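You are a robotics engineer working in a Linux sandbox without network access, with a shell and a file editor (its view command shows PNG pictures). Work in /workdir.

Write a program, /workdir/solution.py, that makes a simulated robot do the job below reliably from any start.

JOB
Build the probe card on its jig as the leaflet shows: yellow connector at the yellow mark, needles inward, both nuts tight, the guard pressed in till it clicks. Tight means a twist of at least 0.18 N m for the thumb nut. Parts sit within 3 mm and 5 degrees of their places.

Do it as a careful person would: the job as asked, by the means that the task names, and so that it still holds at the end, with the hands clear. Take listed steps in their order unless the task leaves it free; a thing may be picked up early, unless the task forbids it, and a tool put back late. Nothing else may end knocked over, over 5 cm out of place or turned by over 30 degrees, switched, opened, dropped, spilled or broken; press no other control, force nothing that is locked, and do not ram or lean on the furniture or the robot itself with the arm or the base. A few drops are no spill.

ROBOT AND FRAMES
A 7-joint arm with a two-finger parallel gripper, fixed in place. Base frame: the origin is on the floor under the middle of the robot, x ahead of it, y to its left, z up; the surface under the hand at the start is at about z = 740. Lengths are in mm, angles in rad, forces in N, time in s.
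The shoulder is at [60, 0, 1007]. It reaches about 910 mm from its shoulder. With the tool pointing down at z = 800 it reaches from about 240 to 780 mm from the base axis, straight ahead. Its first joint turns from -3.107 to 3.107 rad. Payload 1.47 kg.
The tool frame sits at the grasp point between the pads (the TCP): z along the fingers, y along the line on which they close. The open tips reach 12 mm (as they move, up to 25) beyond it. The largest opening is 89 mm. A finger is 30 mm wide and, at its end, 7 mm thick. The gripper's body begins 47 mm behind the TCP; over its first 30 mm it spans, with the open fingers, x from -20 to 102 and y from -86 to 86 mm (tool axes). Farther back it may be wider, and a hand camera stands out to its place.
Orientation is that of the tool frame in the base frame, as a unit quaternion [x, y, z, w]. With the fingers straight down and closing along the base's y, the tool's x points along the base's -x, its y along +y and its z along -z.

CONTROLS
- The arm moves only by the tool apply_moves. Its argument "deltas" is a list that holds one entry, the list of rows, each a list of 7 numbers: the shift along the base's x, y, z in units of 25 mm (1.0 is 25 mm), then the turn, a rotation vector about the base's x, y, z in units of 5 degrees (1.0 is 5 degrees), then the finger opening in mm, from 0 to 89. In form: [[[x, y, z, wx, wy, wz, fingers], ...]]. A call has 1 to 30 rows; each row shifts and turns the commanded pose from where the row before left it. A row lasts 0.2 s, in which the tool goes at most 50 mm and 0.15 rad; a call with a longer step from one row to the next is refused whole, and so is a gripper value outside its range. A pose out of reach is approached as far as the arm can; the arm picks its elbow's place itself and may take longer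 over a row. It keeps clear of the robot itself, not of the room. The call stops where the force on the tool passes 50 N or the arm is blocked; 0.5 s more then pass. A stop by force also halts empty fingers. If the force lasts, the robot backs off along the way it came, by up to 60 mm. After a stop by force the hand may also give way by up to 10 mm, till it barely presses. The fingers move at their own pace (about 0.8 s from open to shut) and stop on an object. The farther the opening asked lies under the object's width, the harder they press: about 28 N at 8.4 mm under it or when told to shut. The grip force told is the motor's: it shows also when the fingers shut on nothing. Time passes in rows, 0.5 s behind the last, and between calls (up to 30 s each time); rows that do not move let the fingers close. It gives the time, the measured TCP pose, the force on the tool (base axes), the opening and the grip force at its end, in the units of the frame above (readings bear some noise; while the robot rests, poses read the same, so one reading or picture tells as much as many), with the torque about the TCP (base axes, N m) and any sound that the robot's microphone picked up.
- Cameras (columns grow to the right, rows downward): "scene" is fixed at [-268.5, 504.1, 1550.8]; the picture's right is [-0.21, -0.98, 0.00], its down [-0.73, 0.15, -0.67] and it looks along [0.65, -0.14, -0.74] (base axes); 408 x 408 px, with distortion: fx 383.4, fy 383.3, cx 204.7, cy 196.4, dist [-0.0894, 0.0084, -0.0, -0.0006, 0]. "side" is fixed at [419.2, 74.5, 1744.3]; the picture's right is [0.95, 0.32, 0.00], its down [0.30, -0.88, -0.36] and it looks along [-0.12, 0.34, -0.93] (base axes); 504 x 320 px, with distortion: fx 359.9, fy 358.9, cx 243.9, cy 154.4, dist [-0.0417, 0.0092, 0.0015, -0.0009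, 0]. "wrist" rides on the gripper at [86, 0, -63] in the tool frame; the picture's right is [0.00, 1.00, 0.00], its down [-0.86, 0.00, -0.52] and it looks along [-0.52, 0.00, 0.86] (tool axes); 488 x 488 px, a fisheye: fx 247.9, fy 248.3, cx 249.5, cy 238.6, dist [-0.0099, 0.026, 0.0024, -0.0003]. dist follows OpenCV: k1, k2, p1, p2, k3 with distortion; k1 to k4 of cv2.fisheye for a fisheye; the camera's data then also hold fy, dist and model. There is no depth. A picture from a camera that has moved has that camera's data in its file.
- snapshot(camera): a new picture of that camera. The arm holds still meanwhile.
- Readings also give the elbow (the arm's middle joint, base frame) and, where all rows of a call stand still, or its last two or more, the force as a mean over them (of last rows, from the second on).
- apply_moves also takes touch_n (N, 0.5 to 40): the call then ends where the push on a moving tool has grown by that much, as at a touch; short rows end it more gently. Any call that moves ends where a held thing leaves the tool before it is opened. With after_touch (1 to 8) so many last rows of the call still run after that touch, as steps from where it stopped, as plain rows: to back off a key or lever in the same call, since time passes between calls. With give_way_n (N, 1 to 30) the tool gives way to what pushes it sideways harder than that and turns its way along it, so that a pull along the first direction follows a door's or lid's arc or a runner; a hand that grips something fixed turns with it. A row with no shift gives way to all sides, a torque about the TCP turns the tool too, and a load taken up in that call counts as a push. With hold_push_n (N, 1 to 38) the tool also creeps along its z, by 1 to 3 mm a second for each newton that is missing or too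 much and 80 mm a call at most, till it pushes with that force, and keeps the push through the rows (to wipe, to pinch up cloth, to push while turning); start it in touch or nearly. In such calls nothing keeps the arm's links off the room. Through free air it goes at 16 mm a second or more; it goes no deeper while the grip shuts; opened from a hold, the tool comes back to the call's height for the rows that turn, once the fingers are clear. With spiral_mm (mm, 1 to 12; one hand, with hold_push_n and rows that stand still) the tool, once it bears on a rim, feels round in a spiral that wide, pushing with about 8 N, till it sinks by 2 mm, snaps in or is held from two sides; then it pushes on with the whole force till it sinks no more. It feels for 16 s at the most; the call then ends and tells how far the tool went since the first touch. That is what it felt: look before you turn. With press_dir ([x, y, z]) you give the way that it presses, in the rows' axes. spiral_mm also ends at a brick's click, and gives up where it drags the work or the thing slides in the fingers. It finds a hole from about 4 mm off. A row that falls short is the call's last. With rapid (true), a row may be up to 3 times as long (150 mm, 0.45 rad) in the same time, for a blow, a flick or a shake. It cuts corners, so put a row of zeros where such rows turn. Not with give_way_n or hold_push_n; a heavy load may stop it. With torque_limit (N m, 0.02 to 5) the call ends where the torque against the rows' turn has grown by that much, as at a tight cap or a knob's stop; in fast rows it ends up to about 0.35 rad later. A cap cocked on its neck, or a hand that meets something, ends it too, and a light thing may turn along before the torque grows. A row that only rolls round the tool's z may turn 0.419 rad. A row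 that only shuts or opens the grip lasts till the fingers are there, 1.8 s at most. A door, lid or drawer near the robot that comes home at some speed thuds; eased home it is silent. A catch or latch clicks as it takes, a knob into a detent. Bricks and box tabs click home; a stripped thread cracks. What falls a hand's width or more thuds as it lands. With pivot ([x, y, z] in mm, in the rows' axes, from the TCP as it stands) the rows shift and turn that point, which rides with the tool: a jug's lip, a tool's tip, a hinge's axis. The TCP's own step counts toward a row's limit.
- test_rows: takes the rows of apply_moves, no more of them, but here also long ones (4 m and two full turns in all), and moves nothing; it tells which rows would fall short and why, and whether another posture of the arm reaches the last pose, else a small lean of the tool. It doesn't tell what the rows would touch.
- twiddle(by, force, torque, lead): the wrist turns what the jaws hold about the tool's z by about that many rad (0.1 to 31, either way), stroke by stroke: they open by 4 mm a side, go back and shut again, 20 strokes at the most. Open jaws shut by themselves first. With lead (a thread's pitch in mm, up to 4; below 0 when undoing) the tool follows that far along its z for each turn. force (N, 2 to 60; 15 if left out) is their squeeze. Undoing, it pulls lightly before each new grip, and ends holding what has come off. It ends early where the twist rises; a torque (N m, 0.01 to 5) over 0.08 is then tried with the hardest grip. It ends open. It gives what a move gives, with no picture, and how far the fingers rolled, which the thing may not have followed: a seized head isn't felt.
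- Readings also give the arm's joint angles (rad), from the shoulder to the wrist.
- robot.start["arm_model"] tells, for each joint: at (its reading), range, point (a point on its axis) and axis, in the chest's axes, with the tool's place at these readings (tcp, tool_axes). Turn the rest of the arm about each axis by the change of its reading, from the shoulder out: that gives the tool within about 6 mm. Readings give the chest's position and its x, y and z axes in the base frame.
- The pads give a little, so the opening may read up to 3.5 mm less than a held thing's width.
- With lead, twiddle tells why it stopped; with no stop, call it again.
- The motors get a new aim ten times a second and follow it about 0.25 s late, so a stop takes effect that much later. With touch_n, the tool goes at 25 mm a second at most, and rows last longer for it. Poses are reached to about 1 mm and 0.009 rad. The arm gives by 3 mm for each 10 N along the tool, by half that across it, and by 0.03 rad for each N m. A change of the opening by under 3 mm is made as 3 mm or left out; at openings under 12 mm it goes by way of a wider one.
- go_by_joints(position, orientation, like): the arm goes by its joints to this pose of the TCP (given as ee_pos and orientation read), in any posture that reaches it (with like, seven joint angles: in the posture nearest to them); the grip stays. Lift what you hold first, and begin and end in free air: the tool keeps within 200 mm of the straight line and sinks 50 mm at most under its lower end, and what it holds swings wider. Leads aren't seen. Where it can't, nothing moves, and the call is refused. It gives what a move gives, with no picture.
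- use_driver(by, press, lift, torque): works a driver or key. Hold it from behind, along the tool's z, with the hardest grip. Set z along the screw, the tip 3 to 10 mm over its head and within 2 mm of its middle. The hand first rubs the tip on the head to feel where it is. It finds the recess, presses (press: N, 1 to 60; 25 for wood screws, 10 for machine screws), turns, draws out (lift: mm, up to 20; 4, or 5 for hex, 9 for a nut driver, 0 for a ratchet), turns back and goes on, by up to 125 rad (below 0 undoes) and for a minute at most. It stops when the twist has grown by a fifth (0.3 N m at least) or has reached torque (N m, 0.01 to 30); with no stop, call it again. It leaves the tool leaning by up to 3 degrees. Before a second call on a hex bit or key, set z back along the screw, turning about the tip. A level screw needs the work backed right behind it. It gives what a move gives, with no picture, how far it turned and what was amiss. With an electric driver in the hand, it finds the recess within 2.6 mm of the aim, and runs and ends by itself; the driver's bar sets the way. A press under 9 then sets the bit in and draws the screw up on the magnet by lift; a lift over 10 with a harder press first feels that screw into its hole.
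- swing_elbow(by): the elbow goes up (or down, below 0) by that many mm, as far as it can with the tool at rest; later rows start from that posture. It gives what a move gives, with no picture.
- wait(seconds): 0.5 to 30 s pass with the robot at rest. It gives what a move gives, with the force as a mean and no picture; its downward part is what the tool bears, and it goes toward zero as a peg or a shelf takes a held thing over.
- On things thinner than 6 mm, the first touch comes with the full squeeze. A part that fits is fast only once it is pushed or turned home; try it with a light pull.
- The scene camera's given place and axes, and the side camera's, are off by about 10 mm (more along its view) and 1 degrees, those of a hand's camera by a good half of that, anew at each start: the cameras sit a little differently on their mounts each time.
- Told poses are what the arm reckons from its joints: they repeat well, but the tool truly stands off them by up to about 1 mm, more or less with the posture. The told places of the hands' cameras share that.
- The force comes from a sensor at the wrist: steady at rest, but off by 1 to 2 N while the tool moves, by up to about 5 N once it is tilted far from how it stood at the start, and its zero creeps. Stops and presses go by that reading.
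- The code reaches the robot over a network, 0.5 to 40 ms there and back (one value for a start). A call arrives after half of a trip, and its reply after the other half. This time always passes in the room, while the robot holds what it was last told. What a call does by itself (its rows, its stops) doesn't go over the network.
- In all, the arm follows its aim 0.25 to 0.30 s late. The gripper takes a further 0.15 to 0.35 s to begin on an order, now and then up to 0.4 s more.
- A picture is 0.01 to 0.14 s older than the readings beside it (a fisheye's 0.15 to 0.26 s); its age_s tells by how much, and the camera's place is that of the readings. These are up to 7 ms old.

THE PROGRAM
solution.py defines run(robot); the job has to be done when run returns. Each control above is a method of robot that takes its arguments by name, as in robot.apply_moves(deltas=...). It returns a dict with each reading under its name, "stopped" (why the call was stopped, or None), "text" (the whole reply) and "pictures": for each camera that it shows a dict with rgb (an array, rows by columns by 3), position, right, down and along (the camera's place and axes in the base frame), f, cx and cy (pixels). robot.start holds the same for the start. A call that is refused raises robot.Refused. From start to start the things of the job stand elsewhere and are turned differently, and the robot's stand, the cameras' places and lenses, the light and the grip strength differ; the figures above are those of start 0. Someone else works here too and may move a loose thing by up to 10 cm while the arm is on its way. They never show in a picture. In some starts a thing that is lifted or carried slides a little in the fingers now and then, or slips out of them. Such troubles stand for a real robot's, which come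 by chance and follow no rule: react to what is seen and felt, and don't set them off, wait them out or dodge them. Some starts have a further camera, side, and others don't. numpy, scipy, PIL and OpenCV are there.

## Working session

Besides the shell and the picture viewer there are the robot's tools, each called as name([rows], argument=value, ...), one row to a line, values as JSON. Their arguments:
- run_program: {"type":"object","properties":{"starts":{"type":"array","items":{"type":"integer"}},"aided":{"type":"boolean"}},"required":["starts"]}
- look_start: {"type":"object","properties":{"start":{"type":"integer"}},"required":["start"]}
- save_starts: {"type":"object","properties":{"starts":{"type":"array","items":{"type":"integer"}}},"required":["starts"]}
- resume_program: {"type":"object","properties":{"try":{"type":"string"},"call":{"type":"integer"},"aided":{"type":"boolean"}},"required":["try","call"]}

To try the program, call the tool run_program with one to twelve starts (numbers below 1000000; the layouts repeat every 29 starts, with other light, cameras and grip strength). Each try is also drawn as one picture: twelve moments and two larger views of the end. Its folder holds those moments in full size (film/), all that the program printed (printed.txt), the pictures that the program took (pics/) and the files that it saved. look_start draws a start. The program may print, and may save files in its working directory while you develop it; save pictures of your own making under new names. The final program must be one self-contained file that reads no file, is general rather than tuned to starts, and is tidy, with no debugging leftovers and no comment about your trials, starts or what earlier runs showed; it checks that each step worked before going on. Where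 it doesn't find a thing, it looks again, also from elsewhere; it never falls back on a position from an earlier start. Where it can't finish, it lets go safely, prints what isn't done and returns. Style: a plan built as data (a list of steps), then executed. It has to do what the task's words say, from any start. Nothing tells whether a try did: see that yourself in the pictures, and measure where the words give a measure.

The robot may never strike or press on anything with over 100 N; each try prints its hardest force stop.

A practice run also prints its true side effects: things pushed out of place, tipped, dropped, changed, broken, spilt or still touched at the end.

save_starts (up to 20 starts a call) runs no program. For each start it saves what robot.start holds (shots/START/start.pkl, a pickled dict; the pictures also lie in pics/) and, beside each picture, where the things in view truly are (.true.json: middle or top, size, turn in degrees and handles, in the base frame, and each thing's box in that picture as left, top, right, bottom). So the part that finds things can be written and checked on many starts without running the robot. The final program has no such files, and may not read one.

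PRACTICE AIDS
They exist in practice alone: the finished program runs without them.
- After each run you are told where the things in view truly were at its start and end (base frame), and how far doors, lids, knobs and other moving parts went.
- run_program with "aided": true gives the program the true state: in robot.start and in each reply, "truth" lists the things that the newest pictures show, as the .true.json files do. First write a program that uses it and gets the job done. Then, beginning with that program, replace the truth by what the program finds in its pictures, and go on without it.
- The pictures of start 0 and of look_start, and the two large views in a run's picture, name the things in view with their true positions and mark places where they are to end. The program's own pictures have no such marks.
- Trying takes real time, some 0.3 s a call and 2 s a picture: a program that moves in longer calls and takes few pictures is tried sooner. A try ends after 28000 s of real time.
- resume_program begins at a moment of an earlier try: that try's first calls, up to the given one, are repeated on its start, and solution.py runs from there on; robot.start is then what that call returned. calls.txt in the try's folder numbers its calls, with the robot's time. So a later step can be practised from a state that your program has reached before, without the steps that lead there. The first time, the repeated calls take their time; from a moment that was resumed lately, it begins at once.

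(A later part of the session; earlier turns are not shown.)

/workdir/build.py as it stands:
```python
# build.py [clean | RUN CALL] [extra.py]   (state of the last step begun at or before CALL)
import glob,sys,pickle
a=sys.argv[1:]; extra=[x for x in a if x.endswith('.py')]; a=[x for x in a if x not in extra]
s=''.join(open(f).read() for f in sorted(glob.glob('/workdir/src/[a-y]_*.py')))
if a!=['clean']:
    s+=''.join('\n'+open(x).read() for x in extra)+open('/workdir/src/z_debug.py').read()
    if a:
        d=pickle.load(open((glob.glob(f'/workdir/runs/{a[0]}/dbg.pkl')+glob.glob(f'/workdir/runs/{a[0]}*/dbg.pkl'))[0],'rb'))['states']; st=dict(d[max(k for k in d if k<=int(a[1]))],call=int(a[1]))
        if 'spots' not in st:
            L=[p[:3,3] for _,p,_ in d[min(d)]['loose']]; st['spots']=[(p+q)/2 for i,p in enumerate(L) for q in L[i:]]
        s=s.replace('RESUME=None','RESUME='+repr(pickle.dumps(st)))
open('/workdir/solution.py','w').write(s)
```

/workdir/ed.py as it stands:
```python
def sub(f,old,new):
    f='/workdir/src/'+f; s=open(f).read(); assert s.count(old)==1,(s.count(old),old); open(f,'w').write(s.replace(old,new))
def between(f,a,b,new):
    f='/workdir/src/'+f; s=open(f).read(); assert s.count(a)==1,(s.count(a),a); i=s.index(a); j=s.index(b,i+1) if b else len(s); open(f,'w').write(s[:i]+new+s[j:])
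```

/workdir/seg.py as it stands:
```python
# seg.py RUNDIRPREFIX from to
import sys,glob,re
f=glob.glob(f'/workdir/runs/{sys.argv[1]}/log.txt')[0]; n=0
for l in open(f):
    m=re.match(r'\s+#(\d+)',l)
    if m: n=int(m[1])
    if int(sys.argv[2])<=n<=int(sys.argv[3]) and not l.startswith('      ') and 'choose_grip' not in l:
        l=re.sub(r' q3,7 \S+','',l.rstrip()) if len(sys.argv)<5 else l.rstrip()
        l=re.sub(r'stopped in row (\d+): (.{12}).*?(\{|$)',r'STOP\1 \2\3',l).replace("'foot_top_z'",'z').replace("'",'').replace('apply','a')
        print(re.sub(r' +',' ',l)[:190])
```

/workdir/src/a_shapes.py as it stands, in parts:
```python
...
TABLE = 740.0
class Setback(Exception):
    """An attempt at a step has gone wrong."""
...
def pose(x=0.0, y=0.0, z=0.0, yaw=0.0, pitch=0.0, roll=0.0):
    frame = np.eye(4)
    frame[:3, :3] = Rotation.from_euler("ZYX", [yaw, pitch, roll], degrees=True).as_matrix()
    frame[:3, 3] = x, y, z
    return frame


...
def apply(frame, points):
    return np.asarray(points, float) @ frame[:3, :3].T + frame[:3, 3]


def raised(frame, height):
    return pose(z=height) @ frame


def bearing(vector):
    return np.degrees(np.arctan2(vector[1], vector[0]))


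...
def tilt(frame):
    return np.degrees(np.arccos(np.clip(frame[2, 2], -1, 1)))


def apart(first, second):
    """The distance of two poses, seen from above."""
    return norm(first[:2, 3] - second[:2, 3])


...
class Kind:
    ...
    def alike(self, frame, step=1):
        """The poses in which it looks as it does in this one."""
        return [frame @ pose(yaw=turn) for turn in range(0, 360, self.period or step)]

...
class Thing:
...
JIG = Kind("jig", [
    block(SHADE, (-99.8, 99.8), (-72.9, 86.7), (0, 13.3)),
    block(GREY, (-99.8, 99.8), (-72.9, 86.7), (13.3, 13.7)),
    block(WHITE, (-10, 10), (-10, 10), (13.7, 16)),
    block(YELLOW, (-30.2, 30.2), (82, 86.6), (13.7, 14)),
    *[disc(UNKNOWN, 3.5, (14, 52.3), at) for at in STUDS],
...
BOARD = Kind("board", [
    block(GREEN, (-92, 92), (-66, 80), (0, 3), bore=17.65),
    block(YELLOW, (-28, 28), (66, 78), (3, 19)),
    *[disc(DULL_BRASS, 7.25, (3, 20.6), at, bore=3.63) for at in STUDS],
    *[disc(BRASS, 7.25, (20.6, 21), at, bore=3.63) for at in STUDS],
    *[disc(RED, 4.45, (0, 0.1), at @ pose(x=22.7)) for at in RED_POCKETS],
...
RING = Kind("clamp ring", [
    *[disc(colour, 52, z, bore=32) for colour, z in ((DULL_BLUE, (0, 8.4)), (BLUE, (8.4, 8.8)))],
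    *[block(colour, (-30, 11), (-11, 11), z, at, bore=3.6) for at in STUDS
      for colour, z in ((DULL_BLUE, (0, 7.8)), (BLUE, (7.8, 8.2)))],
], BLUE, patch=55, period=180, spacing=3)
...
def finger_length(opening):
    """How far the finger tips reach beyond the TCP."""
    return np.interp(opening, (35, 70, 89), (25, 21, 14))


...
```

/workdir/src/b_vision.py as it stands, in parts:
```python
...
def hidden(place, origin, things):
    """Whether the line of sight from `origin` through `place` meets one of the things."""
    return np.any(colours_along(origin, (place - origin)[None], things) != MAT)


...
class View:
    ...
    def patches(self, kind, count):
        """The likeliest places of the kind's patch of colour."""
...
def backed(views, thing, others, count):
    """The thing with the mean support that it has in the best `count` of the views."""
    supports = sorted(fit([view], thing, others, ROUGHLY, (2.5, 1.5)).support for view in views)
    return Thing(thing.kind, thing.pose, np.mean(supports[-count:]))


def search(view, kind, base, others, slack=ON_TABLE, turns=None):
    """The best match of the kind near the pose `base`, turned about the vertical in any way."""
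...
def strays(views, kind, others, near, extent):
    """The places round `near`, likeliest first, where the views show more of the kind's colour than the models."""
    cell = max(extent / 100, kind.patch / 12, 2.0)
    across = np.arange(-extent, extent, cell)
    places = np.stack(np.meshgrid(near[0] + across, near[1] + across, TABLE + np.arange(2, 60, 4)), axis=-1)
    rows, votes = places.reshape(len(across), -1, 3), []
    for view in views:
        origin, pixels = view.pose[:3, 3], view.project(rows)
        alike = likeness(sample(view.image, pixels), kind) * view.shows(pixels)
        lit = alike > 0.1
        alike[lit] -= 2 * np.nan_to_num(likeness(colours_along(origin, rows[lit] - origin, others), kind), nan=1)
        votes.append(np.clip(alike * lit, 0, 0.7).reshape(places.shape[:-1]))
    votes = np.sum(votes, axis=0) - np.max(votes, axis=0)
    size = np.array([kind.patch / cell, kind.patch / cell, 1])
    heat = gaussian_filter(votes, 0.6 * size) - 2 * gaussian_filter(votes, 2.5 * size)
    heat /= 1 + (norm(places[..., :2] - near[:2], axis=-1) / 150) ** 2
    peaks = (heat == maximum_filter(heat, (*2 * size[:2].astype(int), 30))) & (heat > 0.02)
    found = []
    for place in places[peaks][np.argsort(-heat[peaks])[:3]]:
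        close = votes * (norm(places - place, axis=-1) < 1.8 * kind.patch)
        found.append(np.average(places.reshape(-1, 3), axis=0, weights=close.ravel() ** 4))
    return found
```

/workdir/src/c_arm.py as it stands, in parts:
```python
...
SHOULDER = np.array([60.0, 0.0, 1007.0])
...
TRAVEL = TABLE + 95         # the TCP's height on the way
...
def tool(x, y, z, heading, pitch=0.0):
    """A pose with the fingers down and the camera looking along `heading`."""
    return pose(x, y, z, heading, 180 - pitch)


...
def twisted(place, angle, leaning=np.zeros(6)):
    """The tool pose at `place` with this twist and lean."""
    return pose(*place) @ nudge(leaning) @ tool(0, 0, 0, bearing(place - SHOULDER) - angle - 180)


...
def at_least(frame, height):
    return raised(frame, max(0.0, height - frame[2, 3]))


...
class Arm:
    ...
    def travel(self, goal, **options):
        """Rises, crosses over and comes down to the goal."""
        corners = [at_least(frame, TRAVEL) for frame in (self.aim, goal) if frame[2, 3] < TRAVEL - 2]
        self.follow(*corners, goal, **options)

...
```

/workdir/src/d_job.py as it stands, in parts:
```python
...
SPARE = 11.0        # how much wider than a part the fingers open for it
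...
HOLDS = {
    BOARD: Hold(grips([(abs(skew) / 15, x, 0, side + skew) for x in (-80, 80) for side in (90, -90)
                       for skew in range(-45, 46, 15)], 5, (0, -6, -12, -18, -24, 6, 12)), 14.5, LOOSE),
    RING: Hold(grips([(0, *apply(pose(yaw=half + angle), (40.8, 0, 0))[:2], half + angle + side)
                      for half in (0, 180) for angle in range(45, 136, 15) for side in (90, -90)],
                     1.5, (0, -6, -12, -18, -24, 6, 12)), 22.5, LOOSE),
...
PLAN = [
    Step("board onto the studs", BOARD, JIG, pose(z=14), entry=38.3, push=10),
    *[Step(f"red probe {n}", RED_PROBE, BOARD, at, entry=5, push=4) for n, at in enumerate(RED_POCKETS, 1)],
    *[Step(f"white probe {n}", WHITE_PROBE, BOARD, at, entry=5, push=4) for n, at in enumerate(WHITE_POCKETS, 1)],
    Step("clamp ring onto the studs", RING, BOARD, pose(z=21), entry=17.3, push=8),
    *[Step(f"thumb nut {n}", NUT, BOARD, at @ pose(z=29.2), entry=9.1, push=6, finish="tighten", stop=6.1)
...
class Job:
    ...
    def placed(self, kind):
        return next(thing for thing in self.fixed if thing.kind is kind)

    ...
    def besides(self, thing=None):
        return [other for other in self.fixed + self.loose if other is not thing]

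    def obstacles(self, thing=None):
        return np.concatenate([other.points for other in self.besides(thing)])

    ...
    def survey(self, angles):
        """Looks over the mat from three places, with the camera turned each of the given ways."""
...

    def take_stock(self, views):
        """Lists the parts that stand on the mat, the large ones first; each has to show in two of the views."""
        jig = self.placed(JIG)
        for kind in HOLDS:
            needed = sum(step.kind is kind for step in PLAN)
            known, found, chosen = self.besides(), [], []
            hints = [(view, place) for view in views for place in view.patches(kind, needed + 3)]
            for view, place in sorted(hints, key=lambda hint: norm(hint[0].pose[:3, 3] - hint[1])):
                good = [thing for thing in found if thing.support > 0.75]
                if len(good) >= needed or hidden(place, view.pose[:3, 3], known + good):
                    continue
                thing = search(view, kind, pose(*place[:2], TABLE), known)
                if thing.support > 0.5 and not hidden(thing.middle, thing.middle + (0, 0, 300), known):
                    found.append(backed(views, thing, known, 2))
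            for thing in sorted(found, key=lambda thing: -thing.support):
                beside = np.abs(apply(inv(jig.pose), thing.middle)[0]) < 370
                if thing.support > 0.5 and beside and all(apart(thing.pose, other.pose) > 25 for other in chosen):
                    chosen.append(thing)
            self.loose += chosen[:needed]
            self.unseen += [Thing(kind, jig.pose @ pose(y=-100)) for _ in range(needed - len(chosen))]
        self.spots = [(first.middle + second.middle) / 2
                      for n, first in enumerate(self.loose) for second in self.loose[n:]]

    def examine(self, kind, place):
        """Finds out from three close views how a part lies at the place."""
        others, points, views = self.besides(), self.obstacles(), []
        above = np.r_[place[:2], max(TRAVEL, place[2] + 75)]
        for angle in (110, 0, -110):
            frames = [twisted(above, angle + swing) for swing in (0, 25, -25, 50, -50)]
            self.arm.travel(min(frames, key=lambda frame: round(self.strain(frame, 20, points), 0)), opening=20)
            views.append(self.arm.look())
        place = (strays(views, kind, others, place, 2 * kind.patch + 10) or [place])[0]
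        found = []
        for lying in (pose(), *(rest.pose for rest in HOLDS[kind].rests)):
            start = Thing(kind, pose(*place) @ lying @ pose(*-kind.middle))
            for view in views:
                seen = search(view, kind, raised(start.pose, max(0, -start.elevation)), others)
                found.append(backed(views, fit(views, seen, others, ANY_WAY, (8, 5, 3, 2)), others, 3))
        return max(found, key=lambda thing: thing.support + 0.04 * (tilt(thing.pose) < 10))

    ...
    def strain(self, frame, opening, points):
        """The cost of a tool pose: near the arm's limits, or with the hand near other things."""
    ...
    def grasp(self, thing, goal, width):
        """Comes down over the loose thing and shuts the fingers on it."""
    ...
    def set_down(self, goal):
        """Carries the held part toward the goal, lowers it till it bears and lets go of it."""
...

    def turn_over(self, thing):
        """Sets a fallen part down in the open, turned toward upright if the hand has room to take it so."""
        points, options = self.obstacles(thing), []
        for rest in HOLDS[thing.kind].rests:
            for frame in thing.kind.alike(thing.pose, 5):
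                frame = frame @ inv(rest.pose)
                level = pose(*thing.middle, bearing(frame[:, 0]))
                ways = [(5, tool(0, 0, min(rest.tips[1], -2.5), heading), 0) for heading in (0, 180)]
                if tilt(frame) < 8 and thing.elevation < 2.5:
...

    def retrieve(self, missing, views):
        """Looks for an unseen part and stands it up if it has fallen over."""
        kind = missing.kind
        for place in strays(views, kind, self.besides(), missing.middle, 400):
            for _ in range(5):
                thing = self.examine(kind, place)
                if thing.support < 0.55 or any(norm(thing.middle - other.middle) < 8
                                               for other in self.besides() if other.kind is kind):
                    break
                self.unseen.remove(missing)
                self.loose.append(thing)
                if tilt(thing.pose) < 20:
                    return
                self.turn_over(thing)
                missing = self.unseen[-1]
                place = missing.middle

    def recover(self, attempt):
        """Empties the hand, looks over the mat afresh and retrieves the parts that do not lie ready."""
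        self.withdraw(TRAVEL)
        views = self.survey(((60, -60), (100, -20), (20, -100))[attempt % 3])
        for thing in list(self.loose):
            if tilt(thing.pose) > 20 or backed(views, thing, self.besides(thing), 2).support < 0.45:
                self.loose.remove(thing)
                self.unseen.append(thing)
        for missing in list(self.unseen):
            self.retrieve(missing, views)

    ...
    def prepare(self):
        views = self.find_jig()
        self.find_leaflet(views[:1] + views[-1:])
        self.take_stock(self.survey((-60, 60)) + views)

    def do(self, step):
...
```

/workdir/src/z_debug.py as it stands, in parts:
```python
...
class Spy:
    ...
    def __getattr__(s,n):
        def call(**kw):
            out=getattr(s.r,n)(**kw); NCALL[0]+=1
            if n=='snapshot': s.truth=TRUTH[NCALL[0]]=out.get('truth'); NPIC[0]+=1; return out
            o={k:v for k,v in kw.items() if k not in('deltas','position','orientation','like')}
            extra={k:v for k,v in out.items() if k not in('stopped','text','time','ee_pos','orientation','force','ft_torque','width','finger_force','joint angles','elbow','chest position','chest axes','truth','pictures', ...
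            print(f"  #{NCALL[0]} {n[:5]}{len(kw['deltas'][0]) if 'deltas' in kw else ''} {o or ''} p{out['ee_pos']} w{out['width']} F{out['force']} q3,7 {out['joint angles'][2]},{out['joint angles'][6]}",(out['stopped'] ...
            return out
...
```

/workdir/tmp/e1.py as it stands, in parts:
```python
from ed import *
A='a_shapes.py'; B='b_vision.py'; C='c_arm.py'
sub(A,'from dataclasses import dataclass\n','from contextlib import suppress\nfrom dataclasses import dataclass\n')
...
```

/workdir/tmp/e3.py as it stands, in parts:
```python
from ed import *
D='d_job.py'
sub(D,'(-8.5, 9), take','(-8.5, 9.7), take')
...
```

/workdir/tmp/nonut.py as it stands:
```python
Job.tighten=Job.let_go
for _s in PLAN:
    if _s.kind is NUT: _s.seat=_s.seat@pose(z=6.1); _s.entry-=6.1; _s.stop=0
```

```bash
cd /workdir && export PYTHONPATH=.:$PYTHONPATH; python3 - <<'E'
from ed import *
between('b_vision.py','''    for place in places[peaks][np.argsort(-heat[peaks])[:3]]:''','    return found','''    for place in places[peaks][np.argsort(-heat[peaks])[:3]]:
        for _ in range(3):
            close = votes * (norm(places - place, axis=-1) < 1.8 * kind.patch)
            place = places[close >= 0.6 * close.max()].mean(axis=0)
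        found.append(place)
''')
D='d_job.py'
between(D,'    def take_stock(self','    def examine','''    def take_stock(self, views, kinds):
        """Finds the unseen parts that stand on the mat; each has to show in two of the views."""
        to_jig = inv(self.placed(JIG).pose)
        for kind in kinds:
            wanted, known, found = [thing for thing in self.unseen if thing.kind is kind], self.besides(), []
            hints = [(view, place) for view in views if wanted for place in view.patches(kind, len(wanted) + 3)]
            for view, place in sorted(hints, key=lambda hint: norm(hint[0].pose[:3, 3] - hint[1])):
                good = [thing for thing in found if thing.support > 0.75]
                if len(good) >= len(wanted) or hidden(place, view.pose[:3, 3], known + good):
                    continue
                thing = search(view, kind, pose(*place[:2], TABLE), known)
                if (thing.support > 0.5 and abs(apply(to_jig, thing.middle)[0]) < 420
                        and not hidden(thing.middle, thing.middle + (0, 0, 300), known)):
                    found.append(backed(views, thing, known, 2))
            for thing in sorted(found, key=lambda thing: -thing.support):
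                if wanted and thing.support > 0.55 and all(apart(thing.pose, other.pose) > 25 for other in self.loose):
                    self.unseen.remove(wanted.pop())
                    self.loose.append(thing)

''')
sub(D,'''        for missing in list(self.unseen):
''','''        self.take_stock(views, (BOARD, RING))
        for missing in list(self.unseen):
''')
sub(D,'''        self.take_stock(self.survey((-60, 60)) + views)
''','''        self.unseen = [Thing(step.kind, self.placed(JIG).pose @ pose(y=-100)) for step in PLAN]
        self.take_stock(self.survey((-60, 60)) + views, HOLDS)
        self.spots = [(first.middle + second.middle) / 2
                      for n, first in enumerate(self.loose) for second in self.loose[n:]]
''')
E
python3 tmp/o3.py 017_start4 017_start5  017_start9 017_start13 016_start3 | grep -v kept | cut -c1-90; python3 build.py 017_start4 180 tmp/nonut.py
```

```text
    white probe 1.5s [558.  79. 749.] -> [[530.0, 279.0, 763.0], [499.0, 33.0, 746.0], [45
    white probe 1.6s [448. 156. 749.] -> [[439.0, 248.0, 756.0], [506.0, 132.0, 758.0], [3
    red probe 1.0s [295. 513. 749.] -> [[347.0, 596.0, 752.0], [223.0, 485.0, 758.0], [179
    guard 1.5s [342. 437. 748.] -> [[299.0, 489.0, 763.0], [338.0, 296.0, 758.0], [81.0, 7
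    guard 1.6s [342. 437. 748.] -> [[298.0, 489.0, 762.0], [280.0, 330.0, 761.0], [404.0, 
    white probe 1.9s [488. 206. 749.] -> [[524.0, 244.0, 752.0], [568.0, 160.0, 743.0], [5
    thumb nut 2.5s [275. 400. 749.] -> [[341.0, 386.0, 749.0], [440.0, 502.0, 768.0], [433
    board 0.5s [374. 587. 746.] -> [[445.0, 505.0, 755.0]] true [((373.0, 584.0, 751.0), 0
```

resume_program(try="017_start4", call=180, aided=true)

```text
start 4: the program ran to its end; ended at 1257 s after 424 calls; force stops 0; side effects: none; picture: runs/021_start4/film.png
truly, at the start (base frame, mm): probe board middle [386.0, 579.0, 751.0], turned -58.0 degrees; red probe middle [290.0, 362.0, 749.0], turned -131.0 degrees; white probe middle [420.0, 151.0, 749.0], turned -21.0 degrees; red probe middle [336.0, 441.0, 749.0], turned -62.0 degrees; white probe middle [554.0, 154.0, 749.0], turned 33.0 degrees; red probe middle [258.0, 436.0, 749.0], turned 73.0 degrees; white probe middle [561.0, 67.0, 749.0], turned 100.0 degrees; red probe middle [188.0, 464.0, 749.0], turned -126.0 degrees; white probe middle [686.0, 121.0, 749.0], turned -169.0 degrees; clamp ring middle [668.0, 260.0, 744.0], turned 42.0 degrees; thumb nut middle [348.0, 230.0, 747.0], turned -96.0 degrees; thumb nut middle [472.0, 190.0, 747.0], turned -158.0 degrees; needle guard middle [353.0, 331.0, 753.0], turned 133.0 degrees
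truly, at the end (base frame, mm): probe board middle [513.0, 358.0, 765.0], turned -45.0 degrees; red probe middle [479.0, 366.0, 766.0], turned 157.0 degrees; white probe middle [496.0, 383.0, 766.0], turned 112.0 degrees; red probe middle [521.0, 383.0, 766.0], turned 68.0 degrees; white probe middle [537.0, 366.0, 766.0], turned 23.0 degrees; red probe middle [538.0, 342.0, 766.0], turned -23.0 degrees; white probe middle [520.0, 324.0, 766.0], turned -67.0 degrees; red probe middle [496.0, 325.0, 766.0], turned -112.0 degrees; white probe middle [479.0, 342.0, 766.0], turned -157.0 degrees; clamp ring middle [508.0, 354.0, 780.0], turned 135.0 degrees; thumb nut middle [452.0, 410.0, 797.0], turned -81.0 degrees; thumb nut middle [565.0, 297.0, 797.0], turned -137.0 degrees; needle guard middle [508.0, 354.0, 790.0], turned 113.0 degrees; probe card leaflet middle [682.0, 614.0, 873.0], turned -43.0 degrees; paste pot middle [226.0, 622.0, 758.0], turned -45.0 degrees
truly, parts that move: right swing clamp turns from 0 (shut) to 90 (open) degrees: 0 at the start, 0 to 0 on the way, 0 at the end
196 white probe 3: the white probe is not where it was seen
300 white probe 4: no white probe lies ready
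391 white probe 4: no white probe lies ready
482 white probe 4: no white probe lies ready
604 END calls 604 pics 119 real 985s
```

```bash
cd /workdir && grep -v "^    fit\|choose_grip\|^      " runs/021_start4/log.txt | grep -E "^==|^[a-z]|strays|examine|touch_n': 3|spiral" | sed -e "s/q3,7 [^ ]*//; s/'//g" | cut -c1-210
```

```text
== white probe 2 after call 180 t=288.8
== white probe 3 after call 194 t=313.3
white probe 3: the white probe is not where it was seen
  strays white probe near [558.14  78.93 749.42] 1.2s [529.22 279.27 764.78] [680.14 114.93 758.  ] [ 164.96 -161.85  797.06]
  strays white probe near [529.22 279.27 764.78] 0.1s [528.99 280.38 762.75]
  examine 19.9s (white probe, np.float64(0.91), array([520.89, 276.94, 762.25, 112.87,  -0.12,  90.16]), tilt, 90, elev, np.float64(17.2), "TRUE [-0.91 -0.2  -0.01] {yaw: 114.0, tilt: 90, foot_top_z: [757.0, 76
  #221 apply27 {touch_n: 3} p[272.4, 399.5, 773.0] w18.0 F[-0.2, 0.2, 1.0]  stopped in row 4: the force on the tool changed by as much as was asked; the commanded pos 
  strays white probe near [270.6  399.89 748.34] 0.0s [271.94 399.42 749.39]
  examine 16.6s (white probe, np.float64(0.9), array([263.44, 403.65, 745.64,  61.18,  -0.07,  92.09]), tilt, 92, elev, np.float64(-0.0), "TRUE [-0.1  -0.28  0.32] {yaw: 62.0, tilt: 90, foot_top_z: [740.0, 750.
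  #234 apply27 {touch_n: 3} p[272.4, 401.2, 767.3] w18.0 F[-0.1, 0.0, 0.5]  stopped in row 5: the force on the tool changed by as much as was asked; the commanded pos 
  strays white probe near [272.18 401.51 745.19] 0.0s [272.2  402.45 749.68]
  examine 16.6s (white probe, np.float64(0.87), array([263.65, 406.34, 745.2 ,  61.68,  -0.05,  85.99]), tilt, 86, elev, np.float64(0.2), "TRUE [-0.89 -0.84  0.31] {yaw: 62.0, tilt: 90, foot_top_z: [740.0, 750.
  strays white probe near [272.66 401.3  755.16] 0.0s [258.09 409.19 749.22]
  examine 16.0s (white probe, np.float64(0.89), array([249.56, 413.26, 744.78,  61.04,   0.37,  88.05]), tilt, 88, elev, np.float64(-0.3), "TRUE [-0.68 -0.19  0.52] {yaw: 62.0, tilt: 90, foot_top_z: [740.0, 750
  #259 apply27 {touch_n: 3} p[272.3, 401.0, 767.7] w18.0 F[0.1, -0.1, 1.0]  stopped in row 6: the force on the tool changed by as much as was asked; the commanded pos 
  strays white probe near [272.33 401.64 745.41] 0.0s [272.72 401.98 749.27]
  examine 15.8s (white probe, np.float64(0.9), array([264.22, 406.24, 745.36,  60.99,   0.22,  90.99]), tilt, 91, elev, np.float64(-0.0), "TRUE [-0.48 -0.24  0.83] {yaw: 62.0, tilt: 90, foot_top_z: [740.0, 750.
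  #272 apply27 {touch_n: 3} p[272.5, 400.9, 768.1] w18.0 F[0.3, -0.2, 0.8]  stopped in row 5: the force on the tool changed by as much as was asked; the commanded pos 
  strays white probe near [680.14 114.93 758.  ] 0.0s [705.57  88.64 743.71]
  examine 16.6s (white probe, np.float64(0.34), array([ 708.45,   84.63,  755.51, -136.33,    0.29, -177.05]), tilt, 177, elev, np.float64(-2.8), "TRUE [ 2.66 42.09 -4.6 ] {yaw: -169.0, tilt: 0, foot_top_z: [74
  strays white probe near [ 164.96 -161.85  797.06] 0.0s
  examine 23.3s (white probe, np.float64(0.17), array([ 182.12, -148.99,  796.91,   11.08,   89.33,   81.72]), tilt, 90, elev, np.float64(41.9), "TRUE [  65.59  258.45 -490.43] {yaw: 62.0, tilt: 90, foot_top_z:
  #297 apply3 {hold_push_n: 8, spiral_mm: 2.5} p[467.8, 336.6, 789.9] w9.9 F[1.6, 0.7, 0.3]  stopped in row 3: it sank and bears again, or is held from two sides; the commanded pose i {the tool went since the f
== white probe 4 after call 300 t=568.3
white probe 4: no white probe lies ready
  strays white probe near [272.86 401.44 745.2 ] 1.5s [273.3  402.72 749.51] [154.46 464.04 743.2 ] [244.26 619.24 750.4 ]
  strays white probe near [273.3  402.72 749.51] 0.0s [273.06 402.54 749.4 ]
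  examine 14.9s (white probe, np.float64(0.93), array([264.33, 406.48, 745.38,  61.46,  -0.45,  91.32]), tilt, 91, elev, np.float64(-0.1), "TRUE [-0.83 -0.05  0.74] {yaw: 62.0, tilt: 90, foot_top_z: [740.0, 750
  #325 apply27 {touch_n: 3} p[272.1, 401.6, 767.9] w18.0 F[-0.4, -0.2, 1.2]  stopped in row 6: the force on the tool changed by as much as was asked; the commanded pos 
  strays white probe near [271.59 401.31 745.16] 0.0s [272.   401.92 749.46]
  examine 13.5s (white probe, np.float64(0.89), array([263.36, 405.85, 745.28,  61.64,   0.49,  89.39]), tilt, 89, elev, np.float64(0.2), "TRUE [-0.31 -0.48  0.37] {yaw: 62.0, tilt: 90, foot_top_z: [740.0, 750.
  #338 apply27 {touch_n: 3} p[272.6, 402.2, 768.2] w18.0 F[-0.3, -0.1, 0.8]  stopped in row 6: the force on the tool changed by as much as was asked; the commanded pos 
  strays white probe near [271.71 402.04 745.38] 0.0s [272.48 402.61 749.35]
  examine 13.7s (white probe, np.float64(0.92), array([263.89, 406.59, 745.35,  61.11,  -0.37,  91.6 ]), tilt, 92, elev, np.float64(-0.2), "TRUE [-1.13 -0.01  0.38] {yaw: 62.0, tilt: 90, foot_top_z: [740.0, 750
  #351 apply27 {touch_n: 3} p[271.8, 401.8, 767.2] w18.0 F[0.0, 0.0, 1.0]  stopped in row 6: the force on the tool changed by as much as was asked; the commanded pos 
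  strays white probe near [271.82 401.48 744.99] 0.0s [271.62 402.29 749.37]
  examine 15.7s (white probe, np.float64(0.94), array([262.97, 406.47, 745.33,  61.43,  -0.46,  90.89]), tilt, 91, elev, np.float64(-0.1), "TRUE [-0.64 -0.08  1.06] {yaw: 62.0, tilt: 90, foot_top_z: [740.0, 750
  #364 apply27 {touch_n: 3} p[272.4, 401.8, 767.9] w18.0 F[0.1, 0.1, 1.0]  stopped in row 5: the force on the tool changed by as much as was asked; the commanded pos 
  strays white probe near [272.5  401.56 745.19] 0.0s [272.32 402.22 749.53]
  examine 14.6s (white probe, np.float64(0.92), array([263.7 , 406.34, 745.44,  61.35,  -0.52,  90.75]), tilt, 91, elev, np.float64(0.1), "TRUE [-0.86 -0.2   0.37] {yaw: 62.0, tilt: 90, foot_top_z: [740.0, 750.
  #377 apply27 {touch_n: 3} p[272.5, 402.0, 768.1] w18.0 F[-0.1, -0.2, 0.7]  stopped in row 5: the force on the tool changed by as much as was asked; the commanded pos 
  strays white probe near [154.46 464.04 743.2 ] 0.0s [146.94 461.28 744.67]
  examine 12.8s (white probe, np.float64(0.47), array([ 168.02,  486.89,  756.2 , -134.65,   -0.5 , -162.47]), tilt, 162, elev, np.float64(-2.6), "TRUE [  10.77 -127.36   42.95] {yaw: 62.0, tilt: 90, foot_top_z
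  strays white probe near [244.26 619.24 750.4 ] 0.0s [241.09 631.58 746.41] [258.06 609.94 786.2 ] [258.06 609.94 786.2 ]
  examine 16.8s (white probe, np.float64(0.2), array([240.05, 631.98, 760.69, -94.03,  86.2 ,   1.5 ]), tilt, 86, elev, np.float64(5.7), "TRUE [ 42.99  48.99 226.8 ] {yaw: 62.0, tilt: 90, foot_top_z: [740.0, 75
white probe 4: no white probe lies ready
  strays white probe near [272.3  401.28 745.41] 1.3s [272.15 402.5  749.09] [174.3  657.28 765.43] [243.16 623.57 746.57]
  strays white probe near [272.15 402.5  749.09] 0.0s [272.46 402.02 749.37]
  examine 18.2s (white probe, np.float64(0.89), array([263.82, 406.11, 745.29,  61.54,  -0.43,  90.65]), tilt, 91, elev, np.float64(-0.0), "TRUE [-0.75 -0.1   0.12] {yaw: 62.0, tilt: 90, foot_top_z: [740.0, 750
  #416 apply27 {touch_n: 3} p[271.1, 402.6, 768.0] w18.0 F[-0.1, -0.5, 1.1]  stopped in row 5: the force on the tool changed by as much as was asked; the commanded pos 
  strays white probe near [272.12 401.84 745.19] 0.0s [271.25 403.04 749.46]
  examine 17.7s (white probe, np.float64(0.91), array([262.69, 407.1 , 745.68,  61.33,   0.07,  91.67]), tilt, 92, elev, np.float64(0.1), "TRUE [-0.64 -0.42  0.29] {yaw: 62.0, tilt: 90, foot_top_z: [740.0, 750.
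  #429 apply27 {touch_n: 3} p[271.8, 402.1, 768.0] w18.0 F[0.1, -0.5, 0.9]  stopped in row 5: the force on the tool changed by as much as was asked; the commanded pos 
  strays white probe near [271.55 401.58 745.3 ] 0.0s [271.7  402.09 749.31]
  examine 16.2s (white probe, np.float64(0.9), array([262.93, 406.01, 745.36,  61.07,   0.3 ,  91.01]), tilt, 91, elev, np.float64(-0.0), "TRUE [-0.15 -0.25  0.96] {yaw: 62.0, tilt: 90, foot_top_z: [740.0, 750.
  #442 apply27 {touch_n: 3} p[272.7, 401.0, 768.0] w18.0 F[0.1, -0.6, 1.2]  stopped in row 5: the force on the tool changed by as much as was asked; the commanded pos 
  strays white probe near [271.77 400.83 745.2 ] 0.0s [272.6  400.95 749.39]
  examine 15.5s (white probe, np.float64(0.92), array([263.94, 405.02, 745.35,  62.05,  -0.09,  90.68]), tilt, 91, elev, np.float64(0.1), "TRUE [-0.34 -0.22  0.75] {yaw: 63.0, tilt: 90, foot_top_z: [740.0, 750.
  #455 apply27 {touch_n: 3} p[271.3, 401.7, 768.0] w18.0 F[0.1, -0.5, 0.9]  stopped in row 5: the force on the tool changed by as much as was asked; the commanded pos 
  strays white probe near [271.71 401.74 745.34] 0.0s [271.3  402.49 749.39]
  examine 14.4s (white probe, np.float64(0.92), array([262.82, 406.5 , 745.75,  61.73,  -0.34,  91.36]), tilt, 91, elev, np.float64(0.2), "TRUE [-0.64 -0.44  1.16] {yaw: 63.0, tilt: 90, foot_top_z: [740.0, 750.
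  #468 apply27 {touch_n: 3} p[272.2, 401.8, 768.5] w18.0 F[-0.3, -0.4, 1.4]  stopped in row 5: the force on the tool changed by as much as was asked; the commanded pos 
  strays white probe near [174.3  657.28 765.43] 0.0s [167.73 676.64 756.96]
  examine 14.3s (white probe, np.float64(0.41), array([156.97, 678.91, 735.95, -45.23,  -2.88,  15.06]), tilt, 15, elev, np.float64(-6.0), "TRUE [ 292.78 -122.4    18.64] {yaw: 62.0, tilt: 90, foot_top_z: [740.
  strays white probe near [243.16 623.57 746.57] 0.0s [242.22 629.07 746.62] [267.86 596.75 755.41] [251.04 603.57 786.  ]
  examine 19.3s (white probe, np.float64(0.21), array([222.55, 624.71, 740.3 , 114.45, -25.82,  84.46]), tilt, 85, elev, np.float64(-14.2), "TRUE [-194.15  109.77  -55.78] {yaw: 62.0, tilt: 90, foot_top_z: [740
white probe 4: no white probe lies ready
  strays white probe near [272.01 402.14 745.63] 1.6s [272.14 401.69 749.39] [193.6  666.68 768.52] [189.7  671.2  765.82]
  strays white probe near [272.14 401.69 749.39] 0.0s [272.46 402.67 749.28]
  examine 17.6s (white probe, np.float64(0.9), array([263.95, 406.72, 744.76,  60.88,   0.35,  86.96]), tilt, 87, elev, np.float64(-0.3), "TRUE [-1.24 -0.34  0.44] {yaw: 62.0, tilt: 90, foot_top_z: [740.0, 750.
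  #508 apply27 {touch_n: 3} p[272.9, 401.4, 767.8] w18.0 F[0.2, -0.4, 0.6]  stopped in row 6: the force on the tool changed by as much as was asked; the commanded pos 
  strays white probe near [272.73 401.42 745.06] 0.0s [272.84 402.08 749.45]
  examine 15.4s (white probe, np.float64(0.9), array([264.24, 406.16, 745.51,  61.68,  -0.4 ,  90.6 ]), tilt, 91, elev, np.float64(0.2), "TRUE [-0.54 -0.33  0.62] {yaw: 62.0, tilt: 90, foot_top_z: [740.0, 750.0
  #521 apply27 {touch_n: 3} p[272.1, 401.6, 777.1] w9.9 F[0.1, -0.4, 1.3]  stopped in row 2: the force on the tool changed by as much as was asked; the commanded pos 
  strays white probe near [272.08 401.52 754.61] 0.0s [272.44 401.64 753.14]
  examine 14.3s (white probe, np.float64(0.87), array([271.76, 402.47, 740.13,  61.66,  -0.49,   0.11]), tilt, 1, elev, np.float64(-0.0), "TRUE [ 0.1  -0.76 -0.03] {yaw: 62.0, tilt: 0, foot_top_z: [740.0, 758.0
  #540 apply3 {hold_push_n: 8, spiral_mm: 2.5} p[525.1, 311.3, 790.9] w9.9 F[4.7, -1.1, 7.2]   {the tool went since the first touch: [-1.5, -1.0, -3.3]}
== clamp ring onto the studs after call 544 t=1144.6
== thumb nut 1 after call 560 t=1175.2
  #571 apply3 {hold_push_n: 8, spiral_mm: 2.5} p[565.3, 296.8, 818.9] w25.2 F[3.2, -1.2, 10.1]   {the tool went since the first touch: [-0.6, 0.0, -0.8]}
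== thumb nut 2 after call 575 t=1214.2
== guard into the ring after call 588 t=1233.6
```

```bash
cd /workdir && python3 seg.py 021_start4 239 250 q| cut -c1-150; python3 seg.py 021_start4 514 524 q | cut -c1-150; sed -n '/^240 /,/^250 /p' runs/021_start4/calls.txt | tr '\n' ';'
```

```text
 #240 a17 p[272.5, 401.6, 835.1] w20.1 F[0.1, 0.0, 0.3] q3,7 0.937,-1.705
 strays white probe near [272.18 401.51 745.19] 0.0s [272.2 402.45 749.68]
 examine 16.6s (white probe, np.float64(0.87), array([263.65, 406.34, 745.2 , 61.68, -0.05, 85.99]), tilt, 86, elev, np.float64(0.2), "TRUE [-0.89 -0.
 #242 a17 p[272.5, 401.7, 835.3] w28.8 F[0.1, 0.1, 0.3] q3,7 0.658,0.134
 #243 a2 p[272.1, 401.4, 790.3] w28.8 F[0.4, 0.2, 0.5] q3,7 0.6,0.223
 #244 a5 {touch_n: 5} p[271.7, 401.8, 768.1] w28.8 F[0.0, 0.0, 0.5] q3,7 0.559,0.269
 #245 a2 p[271.7, 401.7, 768.1] w18.0 F[0.0, 0.0, 0.5] q3,7 0.56,0.269
 #246 a10 p[272.5, 401.2, 777.4] w0.0 F[0.3, 0.2, 0.2] q3,7 0.578,0.239 STOP8 the held thi
 #247 a2 p[272.6, 401.2, 777.4] w10.8 F[0.0, 0.2, 0.4] q3,7 0.578,0.239
 #248 a19 p[272.2, 401.0, 834.7] w20.1 F[0.0, 0.1, 0.3] q3,7 0.45,1.995
 #250 a17 p[272.4, 401.0, 835.0] w20.1 F[0.2, 0.1, 0.2] q3,7 0.637,0.119
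 #514 a17 p[272.3, 401.5, 835.1] w20.1 F[0.1, -0.5, 0.8] q3,7 2.477,-2.042
 strays white probe near [272.73 401.42 745.06] 0.0s [272.84 402.08 749.45]
 examine 15.4s (white probe, np.float64(0.9), array([264.24, 406.16, 745.51, 61.68, -0.4 , 90.6 ]), tilt, 91, elev, np.float64(0.2), "TRUE [-0.54 -0.3
 #516 a17 p[272.0, 401.3, 835.4] w28.8 F[0.2, -0.3, 0.8] q3,7 2.265,-0.188
 #517 a2 p[272.4, 401.4, 789.4] w28.8 F[0.2, -0.3, 0.9] q3,7 2.377,-0.297
 #518 a5 {touch_n: 5} p[272.8, 401.6, 767.8] w28.8 F[0.2, -0.2, 0.8] q3,7 2.424,-0.349
 #519 a2 p[272.7, 401.7, 767.9] w18.0 F[0.1, -0.1, 1.0] q3,7 2.424,-0.349
 #520 a10 p[272.1, 401.5, 777.4] w9.9 F[0.2, -0.5, 0.8] q3,7 2.381,-0.328
 #521 a27 {touch_n: 3} p[272.1, 401.6, 777.1] w9.9 F[0.1, -0.4, 1.3] q3,7 2.379,-0.33 STOP2 the force on
 #522 a2 p[272.1, 401.6, 777.1] w20.7 F[0.1, -0.3, 0.8] q3,7 2.379,-0.33
 #523 a19 p[271.8, 401.9, 834.9] w20.7 F[0.3, -0.4, 0.6] q3,7 1.899,1.501
240 416.2 s apply_moves;241 416.2 s snapshot;242 424.5 s apply_moves;243 425.5 s apply_moves;244 427.1 s apply_moves;245 428.4 s apply_moves;246 431.0 s apply_moves;247 432.4 s apply_moves;248 436.8 s apply_moves;249 436.8 s snapshot;250 440.8 s apply_moves;
```

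```bash
cd /workdir && export PYTHONPATH=.:$PYTHONPATH; python3 - <<'E'
from ed import *
D='d_job.py'
between(D,'    def turn_over(self','    def retrieve','''    def ways_up(self, thing):
        """Yields, for a fallen part: a cost, a grip, its width, and the turn of the tool at which to let go.

        The part is either turned toward upright or, at a higher cost, only taken to where the hand has room.
        """
        for rest in HOLDS[thing.kind].rests:
            back, depth = pose(z=-finger_length(rest.width)), min(rest.tips[1], -2.5)
            for frame in thing.kind.alike(thing.pose, 5):
                frame = frame @ inv(rest.pose)
                level = pose(*thing.middle, bearing(frame[:, 0]))
                if tilt(frame) < 8 and thing.elevation < 2.5:
                    tips = tool(rest.tips[0], 0, rest.tips[1] - thing.elevation, 0, rest.take)
                    yield tilt(frame), level @ tips @ back, rest.width, pose(pitch=-rest.leave)
                for heading, turn in ((0, 0), (180, 100)) if tilt(frame) < 60 else ():
                    yield tilt(frame) + 6, level @ tool(0, 0, depth, heading) @ back, rest.width, pose(yaw=turn)

    def turn_over(self, thing):
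        """Lifts a fallen part in the best of these ways and sets it down in the open."""
        points = self.obstacles(thing)
        ways = [(cost + self.strain(grip, width + SPARE, points), grip, width, turn)
                for cost, grip, width, turn in self.ways_up(thing)]
        cost, grip, width, turn = min(ways, key=lambda way: way[0], default=(np.inf, None, 0, None))
        if cost == np.inf:
            raise Setback(f"the fallen {thing.kind.name} cannot be taken")
        self.arm.travel(at_least(raised(grip, 35), TRAVEL), opening=width + SPARE)
        self.grasp(thing, grip, width)

        def resting(spot):
            frame = twisted(spot, 0) @ turn
            frame = pose(*spot - apply(frame, self.held.middle)) @ frame
            return raised(frame, -Thing(thing.kind, frame @ self.held.pose).elevation)

        def drawback(spot):
            room, reach = norm(points[:, :2] - spot[:2], axis=1).min(), norm(spot[:2] - SHOULDER[:2])
            return max(0, 130 - room) / 10 + abs(reach - 500) / 40 + self.strain(resting(spot), width + SPARE, points)

        self.set_down(resting(min(self.spots, key=drawback)))

''')
sub('z_debug.py',"""{out['joint angles'][6]}",""","""{out['joint angles'][6]},e{out['elbow'][2]:.0f}",""")
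E
cat > tmp/stop.py <<'E'
_do0=Job.do
_n=[0]
def _do1(s,step):
    s.recover(0); raise SystemExit
Job.do=_do1
E
python3 build.py 017_start4 180 tmp/stop.py
```

```text
(no output)
```

resume_program(try="017_start4", call=180, aided=true)

```text
start 4: the program ran to its end; ended at 328 s after 19 calls; force stops 0; side effects: none; picture: runs/022_start4/film.png
truly, at the start (base frame, mm): probe board middle [386.0, 579.0, 751.0], turned -58.0 degrees; red probe middle [290.0, 362.0, 749.0], turned -131.0 degrees; white probe middle [420.0, 151.0, 749.0], turned -21.0 degrees; red probe middle [336.0, 441.0, 749.0], turned -62.0 degrees; white probe middle [554.0, 154.0, 749.0], turned 33.0 degrees; red probe middle [258.0, 436.0, 749.0], turned 73.0 degrees; white probe middle [561.0, 67.0, 749.0], turned 100.0 degrees; red probe middle [188.0, 464.0, 749.0], turned -126.0 degrees; white probe middle [686.0, 121.0, 749.0], turned -169.0 degrees; clamp ring middle [668.0, 260.0, 744.0], turned 42.0 degrees; thumb nut middle [348.0, 230.0, 747.0], turned -96.0 degrees; thumb nut middle [472.0, 190.0, 747.0], turned -158.0 degrees; needle guard middle [353.0, 331.0, 753.0], turned 133.0 degrees
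truly, at the end (base frame, mm): probe board middle [514.0, 358.0, 765.0], turned -45.0 degrees; red probe middle [479.0, 365.0, 766.0], turned 157.0 degrees; white probe middle [421.0, 151.0, 749.0], turned -20.0 degrees; red probe middle [522.0, 382.0, 766.0], turned 68.0 degrees; white probe middle [539.0, 365.0, 766.0], turned 23.0 degrees; red probe middle [539.0, 341.0, 766.0], turned -23.0 degrees; white probe middle [497.0, 382.0, 766.0], turned 112.0 degrees; red probe middle [497.0, 324.0, 766.0], turned -112.0 degrees; white probe middle [686.0, 121.0, 749.0], turned -169.0 degrees; clamp ring middle [668.0, 260.0, 744.0], turned 42.0 degrees; thumb nut middle [348.0, 230.0, 747.0], turned -96.0 degrees; thumb nut middle [472.0, 190.0, 747.0], turned -158.0 degrees; needle guard middle [353.0, 331.0, 753.0], turned 133.0 degrees; probe card leaflet middle [682.0, 614.0, 873.0], turned -43.0 degrees; paste pot middle [226.0, 622.0, 758.0], turned -45.0 degrees; vacuum nest middle [261.0, 721.0, 746.0], turned -45.0 degrees
199 exit
199 END calls 199 pics 9 real 43s
```

```bash
cd /workdir && cat > rec.sh <<'E'
d=$(ls -d runs/* | tail -1); [ -n "$1" ] && d=runs/$1
grep -v "^    fit\|choose_grip\|^      " $d/log.txt | grep -E "^==|^[a-zA-Z]|examine|touch_n': [35]}|stopped|apply2 " | sed -e "s/q3,7 [^ ]*//; s/'//g; s/np.float64//g; s/array//; s/stopped in row/STOP/; s/the force on the tool changed.*//; s/  */ /g" | cut -c1-${2:-190}
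E
sh rec.sh
```

```text
== white probe 2 after call 180 t=290.9
 examine 20.1s (white probe, (0.85), ([492.49, 393.39, 756.92, 111.83, -0.04, -0.23]), tilt, 0, elev, (16.9), "TRUE [-0.74 0.01 0.09] {yaw: 112.0, tilt: 0, foot_top_z: [757.0, 775.0]}")
exit
END calls 199 pics 9 real 43s
```

```bash
cd /workdir && python3 build.py
```

```text
(no output)
```

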